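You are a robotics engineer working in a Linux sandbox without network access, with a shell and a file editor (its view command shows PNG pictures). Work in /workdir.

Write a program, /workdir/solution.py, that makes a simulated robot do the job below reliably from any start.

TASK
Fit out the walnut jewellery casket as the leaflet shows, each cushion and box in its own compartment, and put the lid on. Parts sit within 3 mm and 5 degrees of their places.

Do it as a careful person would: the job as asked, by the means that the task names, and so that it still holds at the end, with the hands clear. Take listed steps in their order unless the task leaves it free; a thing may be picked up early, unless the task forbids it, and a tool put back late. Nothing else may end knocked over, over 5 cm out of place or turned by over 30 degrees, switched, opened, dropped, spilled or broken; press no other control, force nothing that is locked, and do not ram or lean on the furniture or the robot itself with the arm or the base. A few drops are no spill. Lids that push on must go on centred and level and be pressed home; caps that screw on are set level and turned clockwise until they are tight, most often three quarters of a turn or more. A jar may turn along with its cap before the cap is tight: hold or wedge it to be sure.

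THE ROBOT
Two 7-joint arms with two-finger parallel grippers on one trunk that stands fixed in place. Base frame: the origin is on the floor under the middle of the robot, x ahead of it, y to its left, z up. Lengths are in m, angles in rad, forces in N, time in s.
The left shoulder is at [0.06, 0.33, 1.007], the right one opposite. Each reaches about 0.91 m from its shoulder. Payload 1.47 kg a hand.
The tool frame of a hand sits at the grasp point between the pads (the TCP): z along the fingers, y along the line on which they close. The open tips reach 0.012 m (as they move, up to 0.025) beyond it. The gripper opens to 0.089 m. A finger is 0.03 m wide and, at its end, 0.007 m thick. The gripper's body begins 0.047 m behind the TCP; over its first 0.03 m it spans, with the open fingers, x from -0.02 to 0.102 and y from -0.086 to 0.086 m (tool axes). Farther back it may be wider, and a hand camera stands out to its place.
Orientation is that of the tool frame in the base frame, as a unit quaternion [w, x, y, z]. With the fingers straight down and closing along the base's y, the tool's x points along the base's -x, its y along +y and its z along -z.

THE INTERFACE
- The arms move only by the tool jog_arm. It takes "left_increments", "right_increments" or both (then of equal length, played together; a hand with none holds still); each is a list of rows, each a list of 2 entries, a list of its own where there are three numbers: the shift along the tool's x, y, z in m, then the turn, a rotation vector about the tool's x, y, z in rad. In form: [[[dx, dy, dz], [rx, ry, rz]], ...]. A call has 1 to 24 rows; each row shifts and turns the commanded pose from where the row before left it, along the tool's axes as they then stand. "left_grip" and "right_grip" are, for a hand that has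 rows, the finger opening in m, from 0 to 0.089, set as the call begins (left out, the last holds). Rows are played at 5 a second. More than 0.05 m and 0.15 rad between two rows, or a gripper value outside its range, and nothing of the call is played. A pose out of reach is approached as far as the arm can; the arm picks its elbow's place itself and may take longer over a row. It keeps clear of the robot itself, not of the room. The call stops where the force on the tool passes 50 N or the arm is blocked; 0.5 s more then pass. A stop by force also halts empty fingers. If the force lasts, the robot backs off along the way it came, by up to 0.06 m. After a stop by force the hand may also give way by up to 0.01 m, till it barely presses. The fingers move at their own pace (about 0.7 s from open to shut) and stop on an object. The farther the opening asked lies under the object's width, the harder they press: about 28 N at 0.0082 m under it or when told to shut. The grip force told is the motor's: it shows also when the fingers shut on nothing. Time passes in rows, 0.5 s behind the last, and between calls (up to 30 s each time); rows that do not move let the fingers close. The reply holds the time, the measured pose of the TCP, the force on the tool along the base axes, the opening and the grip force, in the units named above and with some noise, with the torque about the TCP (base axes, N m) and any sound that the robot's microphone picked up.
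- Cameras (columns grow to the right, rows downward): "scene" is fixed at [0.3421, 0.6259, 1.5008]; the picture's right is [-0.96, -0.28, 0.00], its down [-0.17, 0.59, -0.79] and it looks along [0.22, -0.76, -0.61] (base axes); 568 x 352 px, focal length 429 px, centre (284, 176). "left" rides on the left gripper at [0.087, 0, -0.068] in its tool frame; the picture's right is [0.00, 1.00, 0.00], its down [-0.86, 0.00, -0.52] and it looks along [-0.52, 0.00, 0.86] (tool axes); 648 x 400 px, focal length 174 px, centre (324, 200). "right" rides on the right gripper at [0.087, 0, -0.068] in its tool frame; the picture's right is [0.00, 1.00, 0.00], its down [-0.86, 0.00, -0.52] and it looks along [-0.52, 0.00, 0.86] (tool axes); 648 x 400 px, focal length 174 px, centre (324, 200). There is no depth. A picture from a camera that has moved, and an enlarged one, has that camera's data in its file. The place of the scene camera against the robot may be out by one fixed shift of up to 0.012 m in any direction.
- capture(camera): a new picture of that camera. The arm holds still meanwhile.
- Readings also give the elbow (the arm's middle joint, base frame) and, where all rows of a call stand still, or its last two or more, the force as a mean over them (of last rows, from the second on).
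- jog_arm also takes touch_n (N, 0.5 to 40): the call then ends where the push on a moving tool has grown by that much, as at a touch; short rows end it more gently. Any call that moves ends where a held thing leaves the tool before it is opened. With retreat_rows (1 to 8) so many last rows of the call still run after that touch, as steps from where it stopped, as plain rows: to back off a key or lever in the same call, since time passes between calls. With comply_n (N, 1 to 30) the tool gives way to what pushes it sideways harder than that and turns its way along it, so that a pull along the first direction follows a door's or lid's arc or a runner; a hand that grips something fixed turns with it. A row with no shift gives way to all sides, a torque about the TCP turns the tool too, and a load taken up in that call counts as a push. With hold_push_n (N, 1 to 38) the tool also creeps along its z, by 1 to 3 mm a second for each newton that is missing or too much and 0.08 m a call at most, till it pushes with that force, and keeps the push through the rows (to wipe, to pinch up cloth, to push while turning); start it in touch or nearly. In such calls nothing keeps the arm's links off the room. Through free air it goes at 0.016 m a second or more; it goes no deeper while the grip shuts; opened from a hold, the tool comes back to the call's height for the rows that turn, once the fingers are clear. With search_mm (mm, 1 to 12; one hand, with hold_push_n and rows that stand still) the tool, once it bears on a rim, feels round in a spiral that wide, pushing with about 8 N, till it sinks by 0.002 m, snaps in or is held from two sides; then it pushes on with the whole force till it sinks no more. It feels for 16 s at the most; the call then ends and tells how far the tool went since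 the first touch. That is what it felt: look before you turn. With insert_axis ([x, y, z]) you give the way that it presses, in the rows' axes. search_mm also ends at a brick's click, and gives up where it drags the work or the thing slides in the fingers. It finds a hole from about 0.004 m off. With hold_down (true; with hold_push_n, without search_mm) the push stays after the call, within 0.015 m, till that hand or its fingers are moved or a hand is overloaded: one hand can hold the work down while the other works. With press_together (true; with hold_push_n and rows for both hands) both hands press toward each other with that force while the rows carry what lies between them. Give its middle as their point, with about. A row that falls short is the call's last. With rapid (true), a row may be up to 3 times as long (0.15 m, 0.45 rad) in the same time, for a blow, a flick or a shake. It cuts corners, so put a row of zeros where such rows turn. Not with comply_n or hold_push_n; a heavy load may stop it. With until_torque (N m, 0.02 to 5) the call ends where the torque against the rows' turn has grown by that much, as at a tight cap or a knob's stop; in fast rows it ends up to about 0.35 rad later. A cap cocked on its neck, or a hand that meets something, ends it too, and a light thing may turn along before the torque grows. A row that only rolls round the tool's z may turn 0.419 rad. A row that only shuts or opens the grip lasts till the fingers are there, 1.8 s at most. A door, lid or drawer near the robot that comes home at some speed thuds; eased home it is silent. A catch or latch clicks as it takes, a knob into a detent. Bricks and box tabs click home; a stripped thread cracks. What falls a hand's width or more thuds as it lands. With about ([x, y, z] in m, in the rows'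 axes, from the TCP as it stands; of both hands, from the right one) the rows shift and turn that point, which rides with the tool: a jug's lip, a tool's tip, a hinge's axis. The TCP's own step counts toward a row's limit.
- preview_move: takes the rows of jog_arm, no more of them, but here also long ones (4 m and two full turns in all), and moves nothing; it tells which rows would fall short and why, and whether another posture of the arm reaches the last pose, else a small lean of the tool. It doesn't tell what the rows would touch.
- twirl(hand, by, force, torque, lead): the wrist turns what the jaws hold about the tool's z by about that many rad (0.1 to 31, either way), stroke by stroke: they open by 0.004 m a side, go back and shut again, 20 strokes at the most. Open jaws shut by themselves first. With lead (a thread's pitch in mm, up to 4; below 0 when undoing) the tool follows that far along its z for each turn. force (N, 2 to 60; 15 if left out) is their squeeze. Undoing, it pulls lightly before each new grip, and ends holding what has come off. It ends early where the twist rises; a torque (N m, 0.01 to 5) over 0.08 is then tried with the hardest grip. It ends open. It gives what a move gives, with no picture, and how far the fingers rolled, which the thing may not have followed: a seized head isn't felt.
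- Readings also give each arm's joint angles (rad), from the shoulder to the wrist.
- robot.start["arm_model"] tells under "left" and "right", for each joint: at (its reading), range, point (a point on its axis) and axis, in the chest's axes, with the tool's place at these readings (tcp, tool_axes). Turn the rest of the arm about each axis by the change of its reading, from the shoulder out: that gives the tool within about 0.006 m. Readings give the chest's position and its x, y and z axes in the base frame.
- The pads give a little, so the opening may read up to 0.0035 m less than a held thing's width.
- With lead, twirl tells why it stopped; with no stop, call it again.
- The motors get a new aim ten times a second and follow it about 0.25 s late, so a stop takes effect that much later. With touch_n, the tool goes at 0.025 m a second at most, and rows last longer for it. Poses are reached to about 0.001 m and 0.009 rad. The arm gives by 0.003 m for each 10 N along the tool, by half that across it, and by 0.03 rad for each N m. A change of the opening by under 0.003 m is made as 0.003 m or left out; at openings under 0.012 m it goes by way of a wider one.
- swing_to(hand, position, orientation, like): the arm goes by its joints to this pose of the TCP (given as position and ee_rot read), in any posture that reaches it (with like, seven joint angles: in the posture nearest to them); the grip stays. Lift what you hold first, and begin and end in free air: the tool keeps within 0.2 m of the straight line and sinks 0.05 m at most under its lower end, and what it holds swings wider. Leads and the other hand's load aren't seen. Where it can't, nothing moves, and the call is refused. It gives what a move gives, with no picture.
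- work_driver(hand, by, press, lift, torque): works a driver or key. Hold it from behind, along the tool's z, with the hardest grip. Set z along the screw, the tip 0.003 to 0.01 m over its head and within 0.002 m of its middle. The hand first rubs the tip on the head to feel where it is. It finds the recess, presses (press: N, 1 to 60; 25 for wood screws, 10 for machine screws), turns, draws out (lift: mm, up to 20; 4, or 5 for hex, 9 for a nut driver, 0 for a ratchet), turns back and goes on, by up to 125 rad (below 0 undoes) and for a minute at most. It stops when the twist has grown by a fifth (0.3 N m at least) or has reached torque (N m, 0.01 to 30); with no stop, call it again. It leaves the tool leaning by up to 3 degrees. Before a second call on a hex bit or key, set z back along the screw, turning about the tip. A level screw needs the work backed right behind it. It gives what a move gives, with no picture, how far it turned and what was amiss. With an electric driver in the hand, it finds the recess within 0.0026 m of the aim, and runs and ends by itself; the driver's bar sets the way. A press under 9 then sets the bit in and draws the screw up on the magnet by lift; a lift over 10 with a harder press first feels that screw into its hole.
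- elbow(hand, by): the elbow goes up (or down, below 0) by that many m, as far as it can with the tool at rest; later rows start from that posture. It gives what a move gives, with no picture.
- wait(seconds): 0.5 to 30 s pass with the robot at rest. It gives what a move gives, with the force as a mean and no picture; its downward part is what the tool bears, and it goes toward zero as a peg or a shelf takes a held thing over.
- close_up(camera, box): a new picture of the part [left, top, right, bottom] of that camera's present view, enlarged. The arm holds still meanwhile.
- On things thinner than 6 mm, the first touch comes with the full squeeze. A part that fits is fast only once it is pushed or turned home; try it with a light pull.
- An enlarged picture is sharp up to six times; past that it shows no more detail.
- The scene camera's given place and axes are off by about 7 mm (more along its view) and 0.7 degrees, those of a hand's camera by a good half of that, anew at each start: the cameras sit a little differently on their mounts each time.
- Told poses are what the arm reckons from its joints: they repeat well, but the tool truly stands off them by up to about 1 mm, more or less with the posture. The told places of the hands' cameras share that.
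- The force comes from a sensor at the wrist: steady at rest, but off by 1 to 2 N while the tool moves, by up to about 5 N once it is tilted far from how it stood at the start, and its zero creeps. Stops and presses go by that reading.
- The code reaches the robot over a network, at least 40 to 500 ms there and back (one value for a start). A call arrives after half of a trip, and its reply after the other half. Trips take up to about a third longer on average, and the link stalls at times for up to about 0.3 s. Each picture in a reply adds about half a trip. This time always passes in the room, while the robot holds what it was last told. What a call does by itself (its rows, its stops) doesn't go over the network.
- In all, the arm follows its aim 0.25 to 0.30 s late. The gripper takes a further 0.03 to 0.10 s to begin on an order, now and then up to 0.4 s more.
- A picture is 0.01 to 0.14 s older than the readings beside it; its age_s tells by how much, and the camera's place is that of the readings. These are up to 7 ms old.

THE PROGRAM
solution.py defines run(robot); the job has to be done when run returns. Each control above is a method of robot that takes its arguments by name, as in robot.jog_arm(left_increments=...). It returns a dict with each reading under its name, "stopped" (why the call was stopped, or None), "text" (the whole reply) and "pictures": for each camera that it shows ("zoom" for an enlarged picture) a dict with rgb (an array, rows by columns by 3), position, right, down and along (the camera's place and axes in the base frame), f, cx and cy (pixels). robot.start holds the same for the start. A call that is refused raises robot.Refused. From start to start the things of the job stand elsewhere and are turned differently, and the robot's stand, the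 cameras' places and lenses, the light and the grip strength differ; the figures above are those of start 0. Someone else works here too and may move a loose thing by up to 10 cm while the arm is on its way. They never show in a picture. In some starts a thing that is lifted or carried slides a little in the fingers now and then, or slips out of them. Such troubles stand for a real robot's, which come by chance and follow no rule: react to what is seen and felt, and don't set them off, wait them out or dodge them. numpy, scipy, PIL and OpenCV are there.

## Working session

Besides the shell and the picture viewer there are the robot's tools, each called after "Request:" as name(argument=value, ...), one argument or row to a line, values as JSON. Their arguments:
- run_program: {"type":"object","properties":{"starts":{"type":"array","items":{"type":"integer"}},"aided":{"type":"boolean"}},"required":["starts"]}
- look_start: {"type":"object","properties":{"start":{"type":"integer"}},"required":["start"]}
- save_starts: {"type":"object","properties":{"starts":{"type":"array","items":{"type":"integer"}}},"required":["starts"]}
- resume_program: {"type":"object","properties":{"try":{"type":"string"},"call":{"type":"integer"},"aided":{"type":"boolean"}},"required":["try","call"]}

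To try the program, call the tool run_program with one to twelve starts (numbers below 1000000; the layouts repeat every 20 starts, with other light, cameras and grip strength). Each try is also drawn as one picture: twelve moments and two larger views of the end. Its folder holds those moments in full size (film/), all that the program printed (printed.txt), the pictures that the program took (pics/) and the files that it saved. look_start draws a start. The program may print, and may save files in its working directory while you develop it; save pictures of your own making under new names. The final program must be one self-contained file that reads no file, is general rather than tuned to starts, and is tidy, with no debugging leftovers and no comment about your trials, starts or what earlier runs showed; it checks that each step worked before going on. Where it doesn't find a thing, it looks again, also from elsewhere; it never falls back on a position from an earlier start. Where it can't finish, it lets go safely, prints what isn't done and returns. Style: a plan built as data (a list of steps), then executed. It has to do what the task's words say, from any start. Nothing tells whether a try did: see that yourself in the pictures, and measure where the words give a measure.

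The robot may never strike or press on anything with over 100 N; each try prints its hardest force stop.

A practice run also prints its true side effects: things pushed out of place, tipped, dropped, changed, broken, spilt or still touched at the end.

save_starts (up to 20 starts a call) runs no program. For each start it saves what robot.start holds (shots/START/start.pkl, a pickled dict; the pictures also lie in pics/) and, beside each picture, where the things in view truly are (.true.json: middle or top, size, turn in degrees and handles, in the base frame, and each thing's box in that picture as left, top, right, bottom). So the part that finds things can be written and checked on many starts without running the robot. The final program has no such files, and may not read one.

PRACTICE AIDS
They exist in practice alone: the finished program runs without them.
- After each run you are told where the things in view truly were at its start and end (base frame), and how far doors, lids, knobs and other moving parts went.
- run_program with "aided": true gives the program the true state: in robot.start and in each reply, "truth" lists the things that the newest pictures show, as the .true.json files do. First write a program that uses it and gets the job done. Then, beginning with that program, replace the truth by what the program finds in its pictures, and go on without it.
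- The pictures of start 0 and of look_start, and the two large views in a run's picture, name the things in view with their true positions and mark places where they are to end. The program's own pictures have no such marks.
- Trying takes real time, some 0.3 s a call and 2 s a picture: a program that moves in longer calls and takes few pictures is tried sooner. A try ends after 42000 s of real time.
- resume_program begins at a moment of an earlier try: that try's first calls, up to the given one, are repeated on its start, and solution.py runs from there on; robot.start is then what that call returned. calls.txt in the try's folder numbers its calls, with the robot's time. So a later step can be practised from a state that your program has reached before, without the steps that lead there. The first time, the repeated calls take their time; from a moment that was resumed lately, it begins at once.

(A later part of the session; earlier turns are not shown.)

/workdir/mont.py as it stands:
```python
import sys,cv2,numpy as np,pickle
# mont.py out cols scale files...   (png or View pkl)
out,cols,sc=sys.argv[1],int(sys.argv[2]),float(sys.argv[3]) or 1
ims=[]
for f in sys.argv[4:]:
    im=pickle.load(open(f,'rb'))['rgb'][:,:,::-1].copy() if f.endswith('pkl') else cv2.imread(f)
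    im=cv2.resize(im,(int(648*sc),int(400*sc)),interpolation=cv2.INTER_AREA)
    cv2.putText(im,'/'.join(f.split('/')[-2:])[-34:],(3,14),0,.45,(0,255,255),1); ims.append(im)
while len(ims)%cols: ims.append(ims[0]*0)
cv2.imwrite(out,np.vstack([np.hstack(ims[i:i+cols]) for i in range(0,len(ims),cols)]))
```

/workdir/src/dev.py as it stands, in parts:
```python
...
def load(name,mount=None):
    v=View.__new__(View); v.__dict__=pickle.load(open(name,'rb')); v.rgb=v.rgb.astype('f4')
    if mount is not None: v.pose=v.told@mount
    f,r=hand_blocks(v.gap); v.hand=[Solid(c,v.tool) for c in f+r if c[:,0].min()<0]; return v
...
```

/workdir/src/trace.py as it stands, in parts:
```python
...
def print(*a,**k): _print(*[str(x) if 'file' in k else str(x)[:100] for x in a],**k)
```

Request:
run_program(
  starts=[104,105,107,108,109,111,112,115],
)

```text
start 104: the program ran to its end; ended at 566 s after 336 calls; force stops 0; side effects: casket roll0 is still touched; picture: runs/013_start104/film.png
truly, at the start (base frame, m): long divider middle [0.743, -0.179, 0.837], turned -84.0 degrees; short divider middle [0.687, -0.15, 0.837], turned -84.0 degrees; short divider middle [0.633, -0.155, 0.837], turned -84.0 degrees; short divider middle [0.578, -0.161, 0.837], turned -84.0 degrees; ring cushion middle [0.589, -0.266, 0.837], turned -84.0 degrees; ring cushion middle [0.708, -0.353, 0.837], turned -15.0 degrees; ring cushion middle [0.542, -0.058, 0.837], turned 74.0 degrees; ring cushion middle [0.633, -0.355, 0.837], turned 83.0 degrees; enamel earring box middle [0.507, 0.333, 0.838], turned -95.0 degrees; enamel earring box middle [0.525, 0.251, 0.838], turned 6.0 degrees; enamel earring box middle [0.517, 0.184, 0.838], turned -93.0 degrees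; glazed casket lid middle [0.636, 0.322, 0.84], turned -84.0 degrees; walnut jewellery casket middle [0.651, 0.068, 0.844], turned -84.0 degrees; casket work board middle [0.63, 0.035, 0.821], turned -84.0 degrees
truly, at the end (base frame, m): long divider middle [0.652, 0.067, 0.843], turned -84.0 degrees; short divider middle [0.657, 0.017, 0.843], turned -174.0 degrees; short divider middle [0.653, 0.067, 0.843], turned -174.0 degrees; short divider middle [0.647, 0.118, 0.843], turned -174.0 degrees; ring cushion middle [0.34, -0.4, 1.05], turned -90.0 degrees; ring cushion middle [0.676, 0.145, 0.843], turned -84.0 degrees; ring cushion middle [0.629, -0.01, 0.843], turned 96.0 degrees; ring cushion middle [0.691, -0.004, 0.843], turned 96.0 degrees; enamel earring box middle [0.507, 0.333, 0.838], turned -95.0 degrees; enamel earring box middle [0.525, 0.251, 0.838], turned 6.0 degrees; enamel earring box middle [0.517, 0.184, 0.838], turned -93.0 degrees; glazed casket lid middle [0.636, 0.322, 0.84], turned -84.0 degrees
truly, parts that move: wide middle drawer slides from 0 (shut) to 240 (open) mm: 0 at the start, 0 to 0 on the way, 0 at the end; roller drawer slides from 0 (shut) to 240 (open) mm: 0 at the start, 0 to 0 on the way, 0 at the end; curling wand switch turns from 0 (shut) to 50 (open) degrees: -0 at the start, -0 to -0 on the way, -0 at the end
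red cushion, front left: the right arm fell short of its aim
Stopped: the right arm fell short of its aim. Not done: red cushion, front left; teal box, front, se

start 105: the program ran to its end; ended at 689 s after 398 calls; force stops 0; side effects: casket roll1 is still touched; picture: runs/013_start105/film.png
truly, at the start (base frame, m): long divider middle [0.744, -0.211, 0.841], turned -95.0 degrees; short divider middle [0.696, -0.171, 0.841], turned -95.0 degrees; short divider middle [0.641, -0.166, 0.841], turned -95.0 degrees; short divider middle [0.586, -0.161, 0.841], turned -95.0 degrees; ring cushion middle [0.577, -0.266, 0.841], turned -95.0 degrees; ring cushion middle [0.679, -0.388, 0.839], turned 39.0 degrees; ring cushion middle [0.666, -0.274, 0.841], turned -95.0 degrees; ring cushion middle [0.594, -0.343, 0.841], turned -95.0 degrees; enamel earring box middle [0.62, 0.386, 0.842], turned 4.0 degrees; enamel earring box middle [0.597, 0.298, 0.842], turned 160.0 degrees; enamel earring box middle [0.585, 0.05, 0.842], turned 10.0 degrees; glazed casket lid middle [0.736, 0.302, 0.844], turned -95.0 degrees
truly, at the end (base frame, m): long divider middle [0.703, 0.05, 0.847], turned -95.0 degrees; short divider middle [0.699, 0.0, 0.847], turned 174.0 degrees; short divider middle [0.708, 0.1, 0.847], turned 175.0 degrees; short divider middle [0.703, 0.05, 0.847], turned 175.0 degrees; ring cushion middle [0.741, 0.122, 0.847], turned -95.0 degrees; ring cushion middle [0.329, -0.399, 1.044], turned 90.0 degrees; ring cushion middle [0.727, -0.027, 0.847], turned -95.0 degrees; ring cushion middle [0.665, -0.022, 0.847], turned -96.0 degrees; enamel earring box middle [0.62, 0.386, 0.842], turned 4.0 degrees; enamel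 earring box middle [0.597, 0.298, 0.842], turned 160.0 degrees; enamel earring box middle [0.585, 0.05, 0.842], turned 10.0 degrees; glazed casket lid middle [0.736, 0.302, 0.844], turned -95.0 degrees; rose face cloth middle [0.626, -0.595, 0.817], its own corners [[0.724, -0.74, 0.817], [0.77, -0.506, 0.817], [0.534, -0.456, 0.817], [0.487, -0.691, 0.817]], 100% lying open
truly, parts that move: wide middle drawer slides from 0 (shut) to 240 (open) mm: 0 at the start, 0 to 0 on the way, 0 at the end; curling wand switch turns from 0 (shut) to 50 (open) degrees: -0 at the start, -0 to -0 on the way, -0 at the end; clip drawer slides from 0 (shut) to 240 (open) mm: 0 at the start, 0 to 0 on the way, 0 at the end
red cushion, front left: the right arm fell short of its aim
Stopped: the right arm fell short of its aim. Not done: red cushion, front left; teal box, front, se

start 107: the program ran to its end; ended at 1045 s after 544 calls; force stops 0; side effects: none; picture: runs/013_start107/film.png
truly, at the start (base frame, m): long divider middle [0.688, -0.098, 0.847], turned -86.0 degrees; short divider middle [0.634, -0.067, 0.847], turned -86.0 degrees; short divider middle [0.579, -0.071, 0.847], turned -86.0 degrees; short divider middle [0.524, -0.075, 0.847], turned -86.0 degrees; ring cushion middle [0.532, -0.18, 0.846], turned -86.0 degrees; ring cushion middle [0.603, -0.25, 0.846], turned -120.0 degrees; ring cushion middle [0.708, -0.257, 0.846], turned 57.0 degrees; ring cushion middle [0.519, -0.277, 0.846], turned 33.0 degrees; enamel earring box middle [0.475, 0.433, 0.847], turned 4.0 degrees; enamel earring box middle [0.482, 0.338, 0.847], turned 4.0 degrees; enamel earring box middle [0.489, 0.243, 0.847], turned 4.0 degrees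; glazed casket lid middle [0.595, 0.407, 0.85], turned -86.0 degrees; walnut jewellery casket middle [0.603, 0.151, 0.854], turned -86.0 degrees; casket work board middle [0.582, 0.12, 0.83], turned -86.0 degrees; wide middle drawer middle [0.579, 0.315, 0.716], slid to 0.0 (shut 0.0, open 0.24)
truly, at the end (base frame, m): long divider middle [0.604, 0.152, 0.853], turned -86.0 degrees; short divider middle [0.608, 0.102, 0.853], turned -176.0 degrees; short divider middle [0.605, 0.153, 0.853], turned -176.0 degrees; short divider middle [0.601, 0.202, 0.853], turned 4.0 degrees; ring cushion middle [0.63, 0.229, 0.852], turned -85.0 degrees; ring cushion middle [0.567, 0.225, 0.852], turned -86.0 degrees; ring cushion middle [0.641, 0.08, 0.852], turned 94.0 degrees; ring cushion middle [0.579, 0.075, 0.852], turned 94.0 degrees; enamel earring box middle [0.475, 0.433, 0.847], turned 4.0 degrees; enamel earring box middle [0.482, 0.338, 0.847], turned 4.0 degrees; enamel earring box middle [0.489, 0.243, 0.847], turned 4.0 degrees; glazed casket lid middle [0.595, 0.407, 0.85], turned -86.0 degrees; rose face cloth middle [0.635, -0.496, 0.822], its own corners [[0.755, -0.623, 0.823], [0.763, -0.384, 0.823], [0.521, -0.374, 0.823], [0.514, -0.613, 0.823]], 100% lying open; walnut jewellery casket middle [0.603, 0.152, 0.854], turned -86.0 degrees; wide middle drawer middle [0.579, 0.315, 0.716], slid to 0.0 (shut 0.0, open 0.24)
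truly, parts that move: wide middle drawer slides from 0 (shut) to 240 (open) mm: 0 at the start, 0 to 0 on the way, 0 at the end; roller drawer slides from 0 (shut) to 240 (open) mm: 0 at the start, 0 to 0 on the way, 0 at the end; curling wand switch turns from 0 (shut) to 50 (open) degrees: -0 at the start, -0 to -0 on the way, -0 at the end; cream drawer slides from 0 (shut) to 240 (open) mm: 0 at the start, 0 to 0 on the way, 0 at the end
red cushion, front left: the red cushion does not show in its place
red cushion, front left: no red cushion was found
red cushion, front left: no red cushion was found
red cushion, front left: no red cushion was found
red cushion, front left: no red cushion was found
red cushion, front left: no red cushion was found
Stopped: gave up after 6 tries. Not done: red cushion, front left; teal box, front, second from the

start 108: the program ran to its end; ended at 642 s after 376 calls; force stops 0; side effects: casket roll1 is still touched; picture: runs/013_start108/film.png
truly, at the start (base frame, m): long divider middle [0.7, -0.127, 0.853], turned -86.0 degrees; short divider middle [0.645, -0.096, 0.853], turned -86.0 degrees; short divider middle [0.591, -0.1, 0.853], turned -86.0 degrees; short divider middle [0.536, -0.103, 0.853], turned -86.0 degrees; ring cushion middle [0.543, -0.208, 0.852], turned -86.0 degrees; ring cushion middle [0.745, -0.297, 0.85], turned 61.0 degrees; ring cushion middle [0.633, -0.202, 0.852], turned -86.0 degrees; ring cushion middle [0.532, -0.321, 0.851], turned 42.0 degrees; enamel earring box middle [0.483, 0.473, 0.853], turned 100.0 degrees; enamel earring box middle [0.482, 0.346, 0.853], turned 75.0 degrees; enamel earring box middle [0.503, 0.215, 0.853], turned 4.0 degrees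; glazed casket lid middle [0.61, 0.378, 0.856], turned -86.0 degrees; walnut jewellery casket middle [0.617, 0.123, 0.86], turned -86.0 degrees; casket work board middle [0.595, 0.091, 0.836], turned -86.0 degrees
truly, at the end (base frame, m): long divider middle [0.619, 0.122, 0.859], turned -86.0 degrees; short divider middle [0.622, 0.073, 0.859], turned -176.0 degrees; short divider middle [0.619, 0.122, 0.859], turned -176.0 degrees; short divider middle [0.616, 0.172, 0.859], turned 4.0 degrees; ring cushion middle [0.644, 0.199, 0.858], turned -87.0 degrees; ring cushion middle [0.332, -0.4, 1.048], turned 90.0 degrees; ring cushion middle [0.655, 0.05, 0.858], turned -86.0 degrees; ring cushion middle [0.593, 0.046, 0.858], turned 93.0 degrees; enamel earring box middle [0.483, 0.473, 0.853], turned 100.0 degrees; enamel earring box middle [0.482, 0.346, 0.853], turned 75.0 degrees; enamel earring box middle [0.503, 0.215, 0.853], turned 4.0 degrees; glazed casket lid middle [0.611, 0.378, 0.856], turned -86.0 degrees; rose face cloth middle [0.643, -0.525, 0.829], its own corners [[0.763, -0.653, 0.829], [0.772, -0.414, 0.829], [0.53, -0.402, 0.829], [0.521, -0.641, 0.829]], 100% lying open
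truly, parts that move: roller drawer slides from 0 (shut) to 240 (open) mm: 0 at the start, 0 to 0 on the way, 0 at the end; wide middle drawer slides from 0 (shut) to 240 (open) mm: 0 at the start, 0 to 0 on the way, 0 at the end; hair dryer switch turns from 0 (shut) to 50 (open) degrees: -0 at the start, -0 to -0 on the way, -0 at the end; curling wand switch turns from 0 (shut) to 50 (open) degrees: -0 at the start, -0 to -0 on the way, -0 at the end; cream drawer slides from 0 (shut) to 240 (open) mm: 0 at the start, 0 to 0 on the way, 0 at the end
red cushion, front left: the right arm was stopped: stopped in row 11 (right hand): the held thing l
red cushion, front left: the right arm fell short of its aim
Stopped: the right arm fell short of its aim. Not done: red cushion, front left; teal box, front, se

start 109: the program crashed; ended at 557 s after 341 calls; force stops 0; side effects: casket roll1 is still touched; picture: runs/013_start109/film.png
truly, at the start (base frame, m): long divider middle [0.646, -0.28, 0.844], turned -96.0 degrees; short divider middle [0.597, -0.24, 0.844], turned -96.0 degrees; short divider middle [0.543, -0.234, 0.844], turned -96.0 degrees; short divider middle [0.488, -0.228, 0.844], turned -96.0 degrees; ring cushion middle [0.477, -0.333, 0.844], turned -96.0 degrees; ring cushion middle [0.544, -0.428, 0.844], turned -50.0 degrees; ring cushion middle [0.674, -0.435, 0.839], turned 143.0 degrees; ring cushion middle [0.47, -0.404, 0.844], turned -96.0 degrees; enamel earring box middle [0.529, 0.28, 0.844], turned -6.0 degrees; enamel earring box middle [0.528, 0.37, 0.842], turned 62.0 degrees; enamel earring box middle [0.516, 0.156, 0.844], turned 38.0 degrees; glazed casket lid middle [0.643, 0.233, 0.847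], turned -96.0 degrees; walnut jewellery casket middle [0.606, -0.019, 0.851], turned -96.0 degrees; casket work board middle [0.579, -0.047, 0.828], turned -96.0 degrees
truly, at the end (base frame, m): long divider middle [0.607, -0.019, 0.85], turned -96.0 degrees; short divider middle [0.613, 0.031, 0.85], turned 174.0 degrees; short divider middle [0.601, -0.068, 0.85], turned 174.0 degrees; short divider middle [0.607, -0.019, 0.85], turned 174.0 degrees; ring cushion middle [0.477, -0.333, 0.844], turned -96.0 degrees; ring cushion middle [0.639, 0.027, 0.912], turned -93.0 degrees; ring cushion middle [0.568, -0.09, 0.85], turned -97.0 degrees; ring cushion middle [0.631, -0.096, 0.85], turned -96.0 degrees; enamel earring box middle [0.529, 0.28, 0.844], turned -6.0 degrees; enamel earring box middle [0.529, 0.37, 0.842], turned 62.0 degrees; enamel earring box middle [0.516, 0.156, 0.844], turned 38.0 degrees; glazed casket lid middle [0.643, 0.233, 0.847], turned -96.0 degrees; walnut jewellery casket middle [0.606, -0.019, 0.851], turned -96.0 degrees; casket work board middle [0.579, -0.047, 0.828], turned -96.0 degrees; casket leaflet middle [0.817, -0.027, 0.95], turned -94.0 degrees; hair dryer middle [0.88, 0.305, 0.853], turned -96.0 degrees
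truly, parts that move: roller drawer slides from 0 (shut) to 240 (open) mm: 0 at the start, 0 to 0 on the way, 0 at the end; wide middle drawer slides from 0 (shut) to 240 (open) mm: 0 at the start, 0 to 0 on the way, 0 at the end; curling wand switch turns from 0 (shut) to 50 (open) degrees: -0 at the start, -0 to -0 on the way, -0 at the end
red cushion, back left: the right arm fell short of its aim
Stopped: the right arm fell short of its aim. Not done: red cushion, back left; red cushion, front l
Traceback (most recent call last):
  File "solution.py", line 1408, in run
    fitter.park(arm)
    ~~~~~~~~~~~^^^^^
  File "solution.py", line 1159, in park
    arm.move(lifted, shifted(lifted, back), arm.parking, step=0.04, turn=0.14)
    ~~~~~~~~^^^^^^^^^^^^^^^^^^^^^^^^^^^^^^^^^^^^^^^^^^^^^^^^^^^^^^^^^^^^^^^^^^
  File "solution.py", line 653, in move
    raise Trouble(f"the {self.side} arm fell short of its aim")
<run_path>.Trouble: the right arm fell short of its aim

start 111: the program crashed; ended at 493 s after 306 calls; force stops 0; side effects: casket roll1 is still touched; picture: runs/013_start111/film.png
truly, at the start (base frame, m): long divider middle [0.71, -0.347, 0.856], turned -94.0 degrees; short divider middle [0.661, -0.308, 0.856], turned -94.0 degrees; short divider middle [0.606, -0.304, 0.856], turned -94.0 degrees; short divider middle [0.551, -0.3, 0.856], turned -94.0 degrees; ring cushion middle [0.543, -0.404, 0.855], turned -94.0 degrees; ring cushion middle [0.61, -0.498, 0.855], turned -72.0 degrees; ring cushion middle [0.633, -0.411, 0.855], turned -94.0 degrees; ring cushion middle [0.538, -0.476, 0.855], turned -94.0 degrees; enamel earring box middle [0.576, 0.301, 0.853], turned -36.0 degrees; enamel earring box middle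 [0.555, 0.094, 0.856], turned 173.0 degrees; enamel earring box middle [0.565, 0.02, 0.856], turned -4.0 degrees; glazed casket lid middle [0.694, 0.166, 0.859], turned -94.0 degrees
truly, at the end (base frame, m): long divider middle [0.666, -0.087, 0.862], turned -95.0 degrees; short divider middle [0.662, -0.137, 0.862], turned 175.0 degrees; short divider middle [0.67, -0.037, 0.862], turned 176.0 degrees; short divider middle [0.666, -0.087, 0.862], turned 176.0 degrees; ring cushion middle [0.543, -0.404, 0.855], turned -94.0 degrees; ring cushion middle [0.698, -0.03, 0.927], turned -94.0 degrees; ring cushion middle [0.628, -0.159, 0.861], turned -94.0 degrees; ring cushion middle [0.69, -0.165, 0.861], turned -95.0 degrees; enamel earring box middle [0.576, 0.301, 0.853], turned -36.0 degrees; enamel earring box middle [0.555, 0.094, 0.856], turned 173.0 degrees; enamel earring box middle [0.565, 0.02, 0.856], turned -4.0 degrees; glazed casket lid middle [0.694, 0.166, 0.859], turned -94.0 degrees; walnut jewellery casket middle [0.664, -0.087, 0.863], turned -94.0 degrees; casket work board middle [0.638, -0.116, 0.839], turned -94.0 degrees; casket leaflet middle [0.876, -0.136, 0.961], turned -92.0 degrees; wide middle drawer middle [0.665, 0.078, 0.725], slid to 0.0 (shut 0.0, open 0.24)
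truly, parts that move: wide middle drawer slides from 0 (shut) to 240 (open) mm: 0 at the start, 0 to 0 on the way, 0 at the end; roller drawer slides from 0 (shut) to 240 (open) mm: 0 at the start, 0 to 0 on the way, 0 at the end; curling wand switch turns from 0 (shut) to 50 (open) degrees: -0 at the start, -0 to -0 on the way, -0 at the end
red cushion, back left: the right arm fell short of its aim
Stopped: the right arm fell short of its aim. Not done: red cushion, back left; red cushion, front l
Traceback (most recent call last):
  File "solution.py", line 1408, in run
    fitter.park(arm)
    ~~~~~~~~~~~^^^^^
  File "solution.py", line 1159, in park
    arm.move(lifted, shifted(lifted, back), arm.parking, step=0.04, turn=0.14)
    ~~~~~~~~^^^^^^^^^^^^^^^^^^^^^^^^^^^^^^^^^^^^^^^^^^^^^^^^^^^^^^^^^^^^^^^^^^
  File "solution.py", line 653, in move
    raise Trouble(f"the {self.side} arm fell short of its aim")
<run_path>.Trouble: the right arm fell short of its aim

start 112: the program ran to its end; ended at 372 s after 183 calls; force stops 0; side effects: none; picture: runs/013_start112/film.png
truly, at the start (base frame, m): long divider middle [0.76, -0.186, 0.851], turned -91.0 degrees; short divider middle [0.708, -0.15, 0.851], turned -91.0 degrees; short divider middle [0.653, -0.149, 0.851], turned -91.0 degrees; short divider middle [0.598, -0.148, 0.851], turned -91.0 degrees; ring cushion middle [0.596, -0.253, 0.85], turned -91.0 degrees; ring cushion middle [0.668, -0.368, 0.848], turned 24.0 degrees; ring cushion middle [0.686, -0.255, 0.85], turned -91.0 degrees; ring cushion middle [0.594, -0.325, 0.85], turned -91.0 degrees; enamel earring box middle [0.592, 0.412, 0.851], turned -61.0 degrees; enamel earring box middle [0.597, 0.267,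 0.851], turned -1.0 degrees; enamel earring box middle [0.595, 0.172, 0.851], turned -1.0 degrees; glazed casket lid middle [0.716, 0.325, 0.854], turned -91.0 degrees; walnut jewellery casket middle [0.699, 0.07, 0.858], turned -91.0 degrees; casket work board middle [0.675, 0.041, 0.834], turned -91.0 degrees
truly, at the end (base frame, m): long divider middle [0.589, -0.078, 0.851], turned 179.0 degrees; short divider middle [0.708, -0.15, 0.851], turned -91.0 degrees; short divider middle [0.653, -0.149, 0.851], turned -91.0 degrees; short divider middle [0.598, -0.148, 0.851], turned -91.0 degrees; ring cushion middle [0.596, -0.253, 0.85], turned -91.0 degrees; ring cushion middle [0.668, -0.368, 0.848], turned 24.0 degrees; ring cushion middle [0.686, -0.255, 0.85], turned -91.0 degrees; ring cushion middle [0.594, -0.325, 0.85], turned -91.0 degrees; enamel earring box middle [0.592, 0.412, 0.851], turned -61.0 degrees; enamel earring box middle [0.597, 0.267, 0.851], turned -1.0 degrees; enamel earring box middle [0.595, 0.172, 0.851], turned -1.0 degrees; glazed casket lid middle [0.716, 0.325, 0.854], turned -91.0 degrees; rose face cloth middle [0.667, -0.578, 0.827], its own corners [[0.775, -0.715, 0.827], [0.806, -0.478, 0.827], [0.566, -0.445, 0.827], [0.535, -0.682, 0.827]], 100% lying open
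truly, parts that move: wide middle drawer slides from 0 (shut) to 240 (open) mm: 0 at the start, 0 to 0 on the way, 0 at the end; curling wand switch turns from 0 (shut) to 50 (open) degrees: -0 at the start, -0 to -0 on the way, -0 at the end; roller drawer slides from 0 (shut) to 240 (open) mm: 0 at the start, 0 to 0 on the way, 0 at the end
long divider, lengthwise: the long divider is not between the fingers
long divider, lengthwise: the long divider is not between the fingers
long divider, lengthwise: the long divider is not between the fingers
long divider, lengthwise: the long divider is not between the fingers
long divider, lengthwise: the long divider is not between the fingers
Stopped: gave up after 6 tries. Not done: long divider, lengthwise; short divider, right slots; shor

start 115: the program ran to its end; ended at 771 s after 525 calls; force stops 0; side effects: none; picture: runs/013_start115/film.png
truly, at the start (base frame, m): long divider middle [0.692, -0.154, 0.852], turned -85.0 degrees; short divider middle [0.637, -0.123, 0.852], turned -85.0 degrees; short divider middle [0.582, -0.128, 0.852], turned -85.0 degrees; short divider middle [0.528, -0.132, 0.852], turned -85.0 degrees; ring cushion middle [0.554, -0.247, 0.852], turned 93.0 degrees; ring cushion middle [0.691, -0.342, 0.848], turned -100.0 degrees; ring cushion middle [0.626, -0.229, 0.852], turned -85.0 degrees; ring cushion middle [0.542, -0.333, 0.852], turned 10.0 degrees; enamel earring box middle [0.476, 0.376, 0.852], turned 5.0 degrees; enamel earring box middle [0.464, 0.29, 0.852], turned 28.0 degrees; enamel earring box middle [0.491, 0.186, 0.852], turned 5.0 degrees; glazed casket lid middle [0.596, 0.35, 0.855], turned -85.0 degrees; walnut jewellery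 casket middle [0.606, 0.095, 0.859], turned -85.0 degrees; casket work board middle [0.584, 0.063, 0.835], turned -85.0 degrees
truly, at the end (base frame, m): long divider middle [0.606, 0.095, 0.858], turned -85.0 degrees; short divider middle [0.611, 0.046, 0.858], turned -176.0 degrees; short divider middle [0.603, 0.146, 0.858], turned -176.0 degrees; short divider middle [0.606, 0.096, 0.858], turned -175.0 degrees; ring cushion middle [0.569, 0.168, 0.858], turned 94.0 degrees; ring cushion middle [0.631, 0.172, 0.858], turned -86.0 degrees; ring cushion middle [0.582, 0.019, 0.858], turned -86.0 degrees; ring cushion middle [0.643, 0.023, 0.858], turned 94.0 degrees; enamel earring box middle [0.635, 0.123, 0.858], turned -86.0 degrees; enamel earring box middle [0.64, 0.072, 0.858], turned -86.0 degrees; enamel earring box middle [0.573, 0.117, 0.858], turned -85.0 degrees; glazed casket lid middle [0.607, 0.095, 0.893], turned -85.0 degrees; rose face cloth middle [0.64, -0.553, 0.828], its own corners [[0.762, -0.679, 0.828], [0.768, -0.44, 0.828], [0.526, -0.431, 0.828], [0.52, -0.67, 0.828]], 100% lying open
truly, parts that move: wide middle drawer slides from 0 (shut) to 240 (open) mm: 0 at the start, 0 to 0 on the way, 0 at the end; hair dryer switch turns from 0 (shut) to 50 (open) degrees: -0 at the start, -0 to -0 on the way, -0 at the end; curling wand switch turns from 0 (shut) to 50 (open) degrees: -0 at the start, -0 to -0 on the way, -0 at the end; roller drawer slides from 0 (shut) to 240 (open) mm: 0 at the start, 0 to 0 on the way, 0 at the end; cream drawer slides from 0 (shut) to 240 (open) mm: 0 at the start, 0 to 0 on the way, 0 at the end
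The casket is fitted out and its lid is on.
```

```bash
cd /workdir; for s in 104 105 108 109 111; do echo == $s; grep -v "fit \[" runs/013_start$s/log.txt | grep -B5 -m2 "TROUBLE" | cut -c1-170; done; tail -5 runs/013_start109/calls.txt | cut -c1-700
```

```text
== 104
[c309 t517] STEP red cushion, front left
[c313 t525]  scan [100, 101] 0s red cushion[-96, -326, 0, 0, 0, 0]
[c313 t525]  pick red cushion[-96, -326, 0, 0, 0, 0] right at [-0.0, 0.0, 45.0] head 0 lean 10 w 0.043000000000000003 0.057 drop 0.0208
[c322 t539]   feel False left [-0.11, -0.69, 0.31] F [-0.7, 0.9, -0.2] T [-0.13, -0.11, -0.03]
[c330 t550]  picked gap 0.0429 22.4 F [-0.6, 0.8, -0.2]
[c332 t556] TROUBLE the right arm fell short of its aim
[c334 t559] TROUBLE the right arm fell short of its aim
== 105
[c374 t640] STEP red cushion, front left
[c378 t647]  scan [114, 115] 0s red cushion[17, -433, -1, 10, -23, 134]
[c378 t647]  pick red cushion[17, -433, -1, 10, -23, 134] right at [2.0, -0.0, 47.0] head 180 lean 27 w 0.043000000000000003 0.057 drop 0.0211
[c384 t659]   feel False left [-0.01, 0.34, -0.2] F [-0.4, -0.6, 0.5] T [0.09, -0.04, 0.04]
[c392 t670]  picked gap 0.0428 27.3 F [-0.4, -0.8, 0.5]
[c395 t682] TROUBLE the right arm fell short of its aim
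[c397 t685] TROUBLE the right arm fell short of its aim
== 108
[c325 t556]  scan [104, 105] 0s red cushion[95, -428, 0, 23, 7, 145]
[c325 t556]  pick red cushion[95, -428, 0, 23, 7, 145] right at [2.0, -0.0, 47.0] head 180 lean 27 w 0.043000000000000003 0.057 drop 0.0211
[c329 t563]   feel False left [0.32, 0.21, -0.17] F [0.6, -0.2, 0.3] T [0.02, 0.08, 0.0]
[c335 t571]  picked gap 0.0431 27.2 F [0.5, -0.5, 0.0]
[c337 t577]    stop right stopped in row 11 (right hand): the held thing left the tool; the commanded pose is now the measured one [] F [0.4, -1.0, 0.5] gap 0.0319
[c337 t577] TROUBLE the right arm was stopped: stopped in row 11 (right hand): the held thing left the tool; the commanded pose is now the measured one
--
[c355 t604]  scan [114, 115] 3s red cushion[-27, -347, 0, 0, 0, 155]
[c359 t612]  scan [116, 117] 0s red cushion[-27, -347, 0, 0, 0, 155]
[c359 t612]  pick red cushion[-27, -347, 0, 0, 0, 155] right at [1.0, -0.0, 46.0] head 180 lean 20 w 0.043000000000000003 0.057 drop 0.0209
[c368 t626]   feel False left [-0.25, 0.4, -0.48] F [0.5, -0.5, 0.5] T [0.09, 0.07, 0.03]
[c371 t630]  picked gap 0.0428 27.5 F [0.6, -0.5, 0.3]
[c373 t636] TROUBLE the right arm fell short of its aim
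== 109
[c315 t514] STEP red cushion, back left
[c319 t521]  scan [98, 99] 0s red cushion[-22, -412, 0, 0, 0, 46]
[c319 t521]  pick red cushion[-22, -412, 0, 0, 0, 46] right at [-0.0, 0.0, 45.0] head 0 lean 10 w 0.043000000000000003 0.057 drop 0.0208
[c328 t536]   feel False left [-0.2, 0.57, 0.1] F [0.4, 0.7, 0.4] T [-0.09, 0.06, 0.01]
[c336 t546]  picked gap 0.0429 27.6 F [0.4, 0.6, 0.1]
[c338 t554] TROUBLE the right arm fell short of its aim
[c340 t556] TROUBLE the right arm fell short of its aim
== 111
[c285 t459] STEP red cushion, back left
[c289 t466]  scan [92, 93] 0s red cushion[-23, -413, 0, 0, 0, 22]
[c289 t466]  pick red cushion[-23, -413, 0, 0, 0, 22] right at [-0.0, 0.0, 45.0] head 0 lean 10 w 0.043000000000000003 0.057 drop 0.0208
[c298 t479]   feel False left [-0.34, -0.05, -0.33] F [-0.1, 0.0, 0.2] T [0.0, 0.0, 0.01]
[c301 t482]  picked gap 0.0429 27.5 F [0.2, 0.1, -0.1]
[c303 t490] TROUBLE the right arm fell short of its aim
[c305 t492] TROUBLE the right arm fell short of its aim
337 552.2 s jog_arm
338 553.6 s jog_arm
339 554.8 s wait
340 555.8 s jog_arm
341 556.7 s jog_arm
```

```bash
cd /workdir && ls runs/013_start109/film; python mont.py v/a.png 2 1.1 $(ls runs/013_start109/film/* | tail -2) $(ls runs/013_start111/film/* | tail -2)
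```

```text
00_0s.png
01_29s.png
02_57s.png
03_84s.png
04_117s.png
05_151s.png
06_189s.png
07_236s.png
08_297s.png
09_374s.png
10_462s.png
11_557s.png
```

View /workdir/v/a.png

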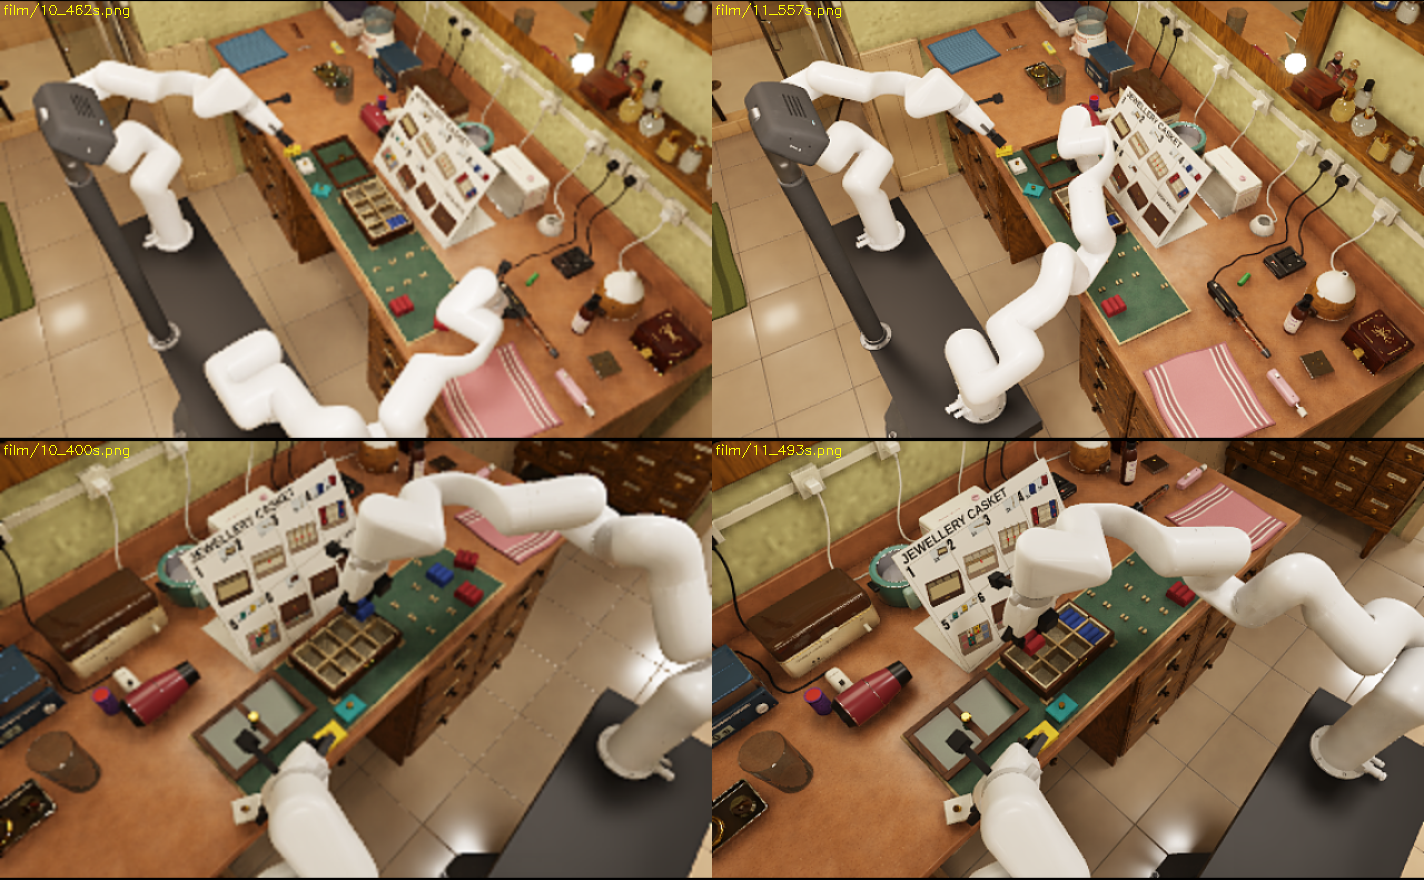

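```bash
cd /workdir && cat > solution.py <<'E'
def run(robot):
    print(robot.start['text'][:1500])
    r=robot.preview_move(right_increments=[[[0,-0.03,0],[0,0,0]],[[0,0,-0.03],[0,0,0]]])
    print(r['text'][:900])
E
python - <<'E'
import pickle
s=pickle.load(open('/workdir/shots/9/start.pkl','rb'))
for k,v in s['arm_model']['right'].items(): print(k,v)
E
```

```text
at [1.08577, -0.75276, -0.56095, 2.03994, -0.37978, 1.7579, -2.559]
range [[-3.05433, 3.05433], [-2.02458, 2.05949], [-3.05433, 3.05433], [-0.05236, 3.15905], [-3.05433, 3.05433], [-1.65806, 3.10669], [-3.05433, 3.05433]]
point [[0.06, -0.33, 0.0], [0.06, -0.33, 0.0], [-0.0334, -0.5072, 0.2138], [0.0065, -0.4915, 0.2442], [0.2922, -0.3379, 0.3788], [0.2922, -0.3379, 0.3788], [0.3557, -0.2962, 0.2818]]
axis [[0.0, 0.0, 1.0], [-0.8847, 0.4662, 0.0], [-0.3187, -0.6048, 0.7299], [-0.5681, 0.7382, 0.3637], [0.8209, 0.5399, 0.1863], [-0.5494, 0.8355, -0.0007], [0.0005, -0.0005, -1.0]]
slides [False, False, False, False, False, False, False]
tcp [0.3558, -0.2963, 0.132]
tool_axes [[-1.0, 0.0009, -0.0005], [0.0009, 1.0, -0.0005], [0.0005, -0.0005, -1.0]]
```

Request:
resume_program(
  try="013_start111",
  call=303,
)

```text
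start 111: the program ran to its end; ended at 490 s after 1 calls; force stops 0; side effects: casket roll1 is still touched; picture: runs/014_start111/film.png
truly, at the start (base frame, m): long divider middle [0.71, -0.347, 0.856], turned -94.0 degrees; short divider middle [0.661, -0.308, 0.856], turned -94.0 degrees; short divider middle [0.606, -0.304, 0.856], turned -94.0 degrees; short divider middle [0.551, -0.3, 0.856], turned -94.0 degrees; ring cushion middle [0.543, -0.404, 0.855], turned -94.0 degrees; ring cushion middle [0.61, -0.498, 0.855], turned -72.0 degrees; ring cushion middle [0.633, -0.411, 0.855], turned -94.0 degrees; ring cushion middle [0.538, -0.476, 0.855], turned -94.0 degrees; enamel earring box middle [0.576, 0.301, 0.853], turned -36.0 degrees; enamel earring box middle [0.555, 0.094, 0.856], turned 173.0 degrees; enamel earring box middle [0.565, 0.02, 0.856], turned -4.0 degrees; glazed casket lid middle [0.694, 0.166, 0.859], turned -94.0 degrees
truly, at the end (base frame, m): long divider middle [0.666, -0.087, 0.862], turned -95.0 degrees; short divider middle [0.662, -0.137, 0.862], turned 175.0 degrees; short divider middle [0.67, -0.037, 0.862], turned 176.0 degrees; short divider middle [0.666, -0.087, 0.862], turned 176.0 degrees; ring cushion middle [0.543, -0.404, 0.855], turned -94.0 degrees; ring cushion middle [0.698, -0.029, 0.916], turned -93.0 degrees; ring cushion middle [0.628, -0.159, 0.861], turned -94.0 degrees; ring cushion middle [0.69, -0.165, 0.861], turned -95.0 degrees; enamel earring box middle [0.576, 0.301, 0.853], turned -36.0 degrees; enamel earring box middle [0.555, 0.094, 0.856], turned 173.0 degrees; enamel earring box middle [0.565, 0.02, 0.856], turned -4.0 degrees; glazed casket lid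 middle [0.694, 0.166, 0.859], turned -94.0 degrees; walnut jewellery casket middle [0.664, -0.087, 0.863], turned -94.0 degrees; casket work board middle [0.638, -0.116, 0.839], turned -94.0 degrees; casket leaflet middle [0.876, -0.136, 0.961], turned -92.0 degrees; wide middle drawer middle [0.665, 0.078, 0.725], slid to 0.0 (shut 0.0, open 0.24)
truly, parts that move: wide middle drawer slides from 0 (shut) to 240 (open) mm: 0 at the start, 0 to 0 on the way, 0 at the end; roller drawer slides from 0 (shut) to 240 (open) mm: 0 at the start, 0 to 0 on the way, 0 at the end; cream drawer slides from 0 (shut) to 240 (open) mm: 0 at the start, 0 to 0 on the way, 0 at the end
clock: 489.9
left_position: [0.5157, 0.2198, 0.998]
left_ee_rot: [0.177, 0.952, 0.009, 0.251]
left_contact_force: [1.2, 0.4, -0.6]
left_torque: [-0.05, 0.14, -0.04]
left_finger_gap: 0.0888
left_finger_force: 0.1
left_joint angles: [-2.033, 0.564, 2.208, 2.531, -0.433, 0.415, 0.492]
left_elbow: [0.0401, 0.4651, 1.2712]
right_position: [0.6974, -0.0294, 0.9457]
right_ee_rot: [0.003, 0.996, -0.03, 0.087]
right_contact_force: [0.1, 0.0, 0.2]
right_torque: [0.0, 0.02, 0.02]
right_finger_gap: 0.0429
right_finger_force: 27.5
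right_joint angles: [3.06, -1.23, -1.611, 0.958, -1.408, 1.63, 0.941]
right_elbow: [0.3398, -0.3, 1.1031]
right hand out of reach, approached as far as the arm can: row 5 (row 5: joint 1 at its end (1 is at the shoulder); short by 0.015 m and 0.017 rad)
right joints allow a turn about the tool's z of: [2.094, -4.014]
chest position: [0.0, 0.0, 1.007]
chest axes: [[1.0, 0.0, 0.0], [0.0, 1.0, 0.0], [0.0, 0.0, 1.0]]
right hand would fall short: row 1, 2 (row 1: joint 1 at its end (1 is at the shoulder); short by 0.029 m and 0.0 rad; another posture of the arm reaches the last pose)
```

```bash
cd /workdir && grep -B14 -m1 "TROUBLE" runs/013_start107/log.txt | cut -c1-170; grep -B12 -m1 "TROUBLE" runs/013_start112/log.txt | cut -c1-170; grep -B3 -A2 "LOST" runs/013_start*/log.txt | cut -c1-200; grep -h "slip" runs/013_start*/log.txt | python -c "
import sys,re,numpy as np
S=np.array([eval(l.split('slip')[1]) for l in sys.stdin]); print(len(S)); print(S[(abs(S[:,:3]).max(1)>2.2)|(abs(S[:,3:]).max(1)>1.8)])"
```

```text
[c367 t658]     fit [108] casket q0.90 s0.74 [0.14, 0.77, -0.68, 0.12, 0.14, 0.01]
[c368 t658]     fit [109] casket q0.76 s0.37 [-0.05, 1.66, 0.55, -0.09, -0.05, -0.02]
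[c368 t658]     fit [108, 109]  q0.73 s0.89 [0.4, 0.0, 0.13, -0.01, 0.25, 0.09]
[c368 t658]     fit [108, 109]  q0.73 s0.89 [0.42, -0.01, 4.12, -0.01, 0.21, 0.08]
[c368 t658]     fit [108, 109]  q0.75 s0.88 [5.39, 0.05, 0.11, -0.01, 0.18, 0.07]
[c368 t658]     fit [108, 109]  q0.73 s0.87 [-0.05, 0.07, -0.06, -0.01, 0.22, 0.12]
[c368 t658]   held vs goal [0.38, 0.04, 40.81, -0.28, 0.09, 0.23] slip [0.74, 1.05, 1.65, -0.04, 0.09, -0.42]
[c369 t662]   feel False left [-1.21, 0.01, -0.12] F [-0.7, -0.2, 0.0] T [0.06, -0.12, 0.0] part [0.99, 0.04, 20.62, 0.03, 0.19, 0.04]
[c372 t666]     fit [110] casket q0.91 s0.81 [0.21, 0.86, -0.65, 0.08, 0.13, -0.0]
[c373 t666]     fit [111] casket q0.94 s0.36 [-0.01, 1.66, 0.45, -0.05, -0.07, -0.01]
[c373 t666]     fit [110, 111]  q0.37 s0.89 [-0.19, 1.18, -0.71, 4.12, 0.23, -0.14]
[c373 t666]     fit [110, 111]  q0.36 s0.89 [0.09, 1.0, -8.56, 3.69, -0.34, -0.49]
[c373 t666]     fit [110, 111]  q0.31 s0.89 [0.12, 0.69, -16.35, 3.1, -0.25, -0.47]
[c373 t666]     fit [110, 111]  q0.12 s0.78 [-0.92, 0.01, -23.77, 1.29, 0.68, 0.36]
[c373 t666] TROUBLE the red cushion does not show in its place
[c64 t125]     fit [25]  q0.96 s0.61 [0.5, 0.22, -0.16, -0.12, -0.1, -0.01]
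[c71 t135]  picked gap 0.005 26.2 F [0.0, 0.1, -0.5]
[c74 t148]    stop right stopped in row 14 (right hand): the force on the tool changed by as much as was asked; the commanded pose now lies on the row's line, as far alon
[c74 t148]   feel True left [1.61, 0.52, -3.99] F [0.1, 0.1, 0.6] T [0.03, -0.01, 0.0] part [0.96, -0.78, -0.66, 0.02, -0.1, -0.2]
[c81 t162]  scan [26, 27] 2s
[c85 t170]  scan [28, 29] 3s teal box[-108, 100, 0, 0, 0, 90]
[c89 t179]  scan [30, 31] 5s red cushion[-97, -325, 0, 0, 0, 0] red cushion[-23, -434, -1, 13, -20, 116] blue cushion[-97, -397, 0, 0, 0, 0] blue cushion[-7, -325, 0, 0, 
[c94 t193]  scan [32, 33] 3s blue cushion[-7, -325, 0, 0, 0, -180] long divider[13, -182, 0, 0, 0, 90]
[c94 t193]  pick long divider[13, -182, 0, 0, 0, 90] right at [-33.0, 0.0, 44.0] head 0 lean 34 w 0.005 0.019 drop 0.0
[c96 t201]     fit [34]  q0.64 s0.90 [0.28, 0.67, 0.11, 0.05, 0.03, -0.08]
[c98 t205]   feel False left [0.95, -0.3, -0.25] F [0.2, -0.2, -0.3] T [0.04, 0.04, 0.02]
[c99 t205]     fit [35]  q0.48 s0.82 [-0.3, 0.18, 0.04, 0.01, 0.01, 0.0]
[c99 t205] TROUBLE the long divider is not between the fingers
runs/013_start108/log.txt-[c335 t571]  picked gap 0.0431 27.2 F [0.5, -0.5, 0.0]
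runs/013_start108/log.txt-[c337 t577]    stop right stopped in row 11 (right hand): the held thing left the tool; the commanded pose is now the measured one [] F [0.4, -1.0, 0.5] gap 0.0319
runs/013_start108/log.txt-[c337 t577] TROUBLE the right arm was stopped: stopped in row 11 (right hand): the held thing left the tool; the commanded pose is now the measured one
runs/013_start108/log.txt:[c338 t579] LOST red cushion[60, -295, 68, 17, 7, 154]
runs/013_start108/log.txt-[c351 t598]  scan [112, 113] 1s
runs/013_start108/log.txt-[c355 t604]  scan [114, 115] 3s red cushion[-27, -347, 0, 0, 0, 155]
133
[[-2.280e+00 -3.100e-01 -1.000e-02 -3.400e-01  3.600e-01 -1.500e-01]
 [-8.100e-01 -3.600e-01 -5.500e-01 -1.900e-01  1.810e+00 -3.000e-02]
 [-1.790e+00 -9.400e-01 -9.100e-01 -1.900e-01  2.230e+00  2.000e-02]
 [-1.640e+00 -6.500e-01 -1.040e+00 -2.900e-01  2.120e+00  1.700e-01]
 [-9.300e-01 -8.000e-01 -2.350e+00 -1.500e-01 -1.100e-01 -5.000e-02]
 [ 4.400e-01 -7.300e-01 -2.470e+00 -2.800e-01 -9.000e-02 -6.000e-02]
 [-1.590e+00 -9.600e-01 -2.580e+00 -3.700e-01 -5.000e-02 -6.000e-02]
 [ 2.300e-01 -9.100e-01 -2.400e+00 -4.400e-01 -2.000e-02 -1.100e-01]
 [-1.450e+00  1.000e-01 -1.540e+00 -3.000e-02  3.040e+00  4.000e-02]
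 [-9.000e-01  5.000e-02 -1.660e+00 -8.000e-02  3.000e+00  1.200e-01]
 [ 9.800e-01 -6.700e-01  2.210e+00 -1.000e-02  1.700e-01 -1.100e-01]
 [ 2.900e-01 -5.000e-01 -2.890e+00  1.000e-02 -5.000e-02  5.600e-01]
 [ 3.600e-01 -6.700e-01 -3.080e+00 -2.000e-02 -1.000e-02  4.400e-01]
 [ 2.340e+00 -3.900e-01  4.480e+00 -7.500e-01 -1.018e+01  2.900e-01]
 [ 3.540e+00 -4.400e-01  5.140e+00 -7.900e-01 -1.016e+01  2.900e-01]
 [ 3.690e+00 -4.400e-01  4.960e+00 -8.400e-01 -1.011e+01  2.500e-01]
 [ 3.920e+00 -5.100e-01  8.420e+00 -8.600e-01 -1.679e+01  2.400e-01]
 [ 3.600e+00 -4.600e-01  4.900e+00 -8.800e-01 -1.379e+01  2.600e-01]
 [ 5.190e+00 -5.900e-01  2.300e+00 -9.000e-01 -1.251e+01  9.000e-02]]
```

```bash
cd /workdir && grep -h "slip.*-1[0-9]\.[0-9]*, " -l runs/013_start*/log.txt; grep -B8 -A30 -m1 "slip.*-10.18" runs/013_start*/log.txt | grep -v "fit \[" | cut -c27-200; R=runs/013_start107; Q=runs/013_start112; python mont.py v/a.png 2 1.2 $R/f110.jpg $R/f111.jpg $Q/f034.jpg $Q/f035.jpg
```

```text
runs/013_start115/log.txt
[c104 t168]   held vs goal [3.52, -0.46, 46.7, 0.27, -10.61, -0.14] slip [2.34, -0.39, 4.48, -0.75, -10.18, 0.29]
[c112 t177]   held vs goal [2.09, -0.22, 41.21, -0.2, -0.1, -0.17] slip [3.54, -0.44, 5.14, -0.79, -10.16, 0.29]
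[c120 t184]   held vs goal [0.8, 0.26, 40.78, 0.26, 0.25, -0.2] slip [3.69, -0.44, 4.96, -0.84, -10.11, 0.25]
[c121 t188]    stop right stopped in row 12 (right hand): the force on the tool changed by as much as was asked; the commanded pose now lies on the row's line, as far along a
[c121 t188]   feel True left [-0.16, -0.75, -26.08] F [0.0, -0.1, 0.3] T [0.02, 0.02, 0.0] part [0.7, 0.43, 23.65, -0.0, -0.15, 0.12]
[c130 t197]   held vs goal [-0.01, -0.25, 45.15, -0.05, -7.15, 0.06] slip [3.92, -0.51, 8.42, -0.86, -16.79, 0.24]
[c138 t205]   held vs goal [-1.98, -0.3, 37.53, -0.07, 2.99, 0.16] slip [3.6, -0.46, 4.9, -0.88, -13.79, 0.26]
```

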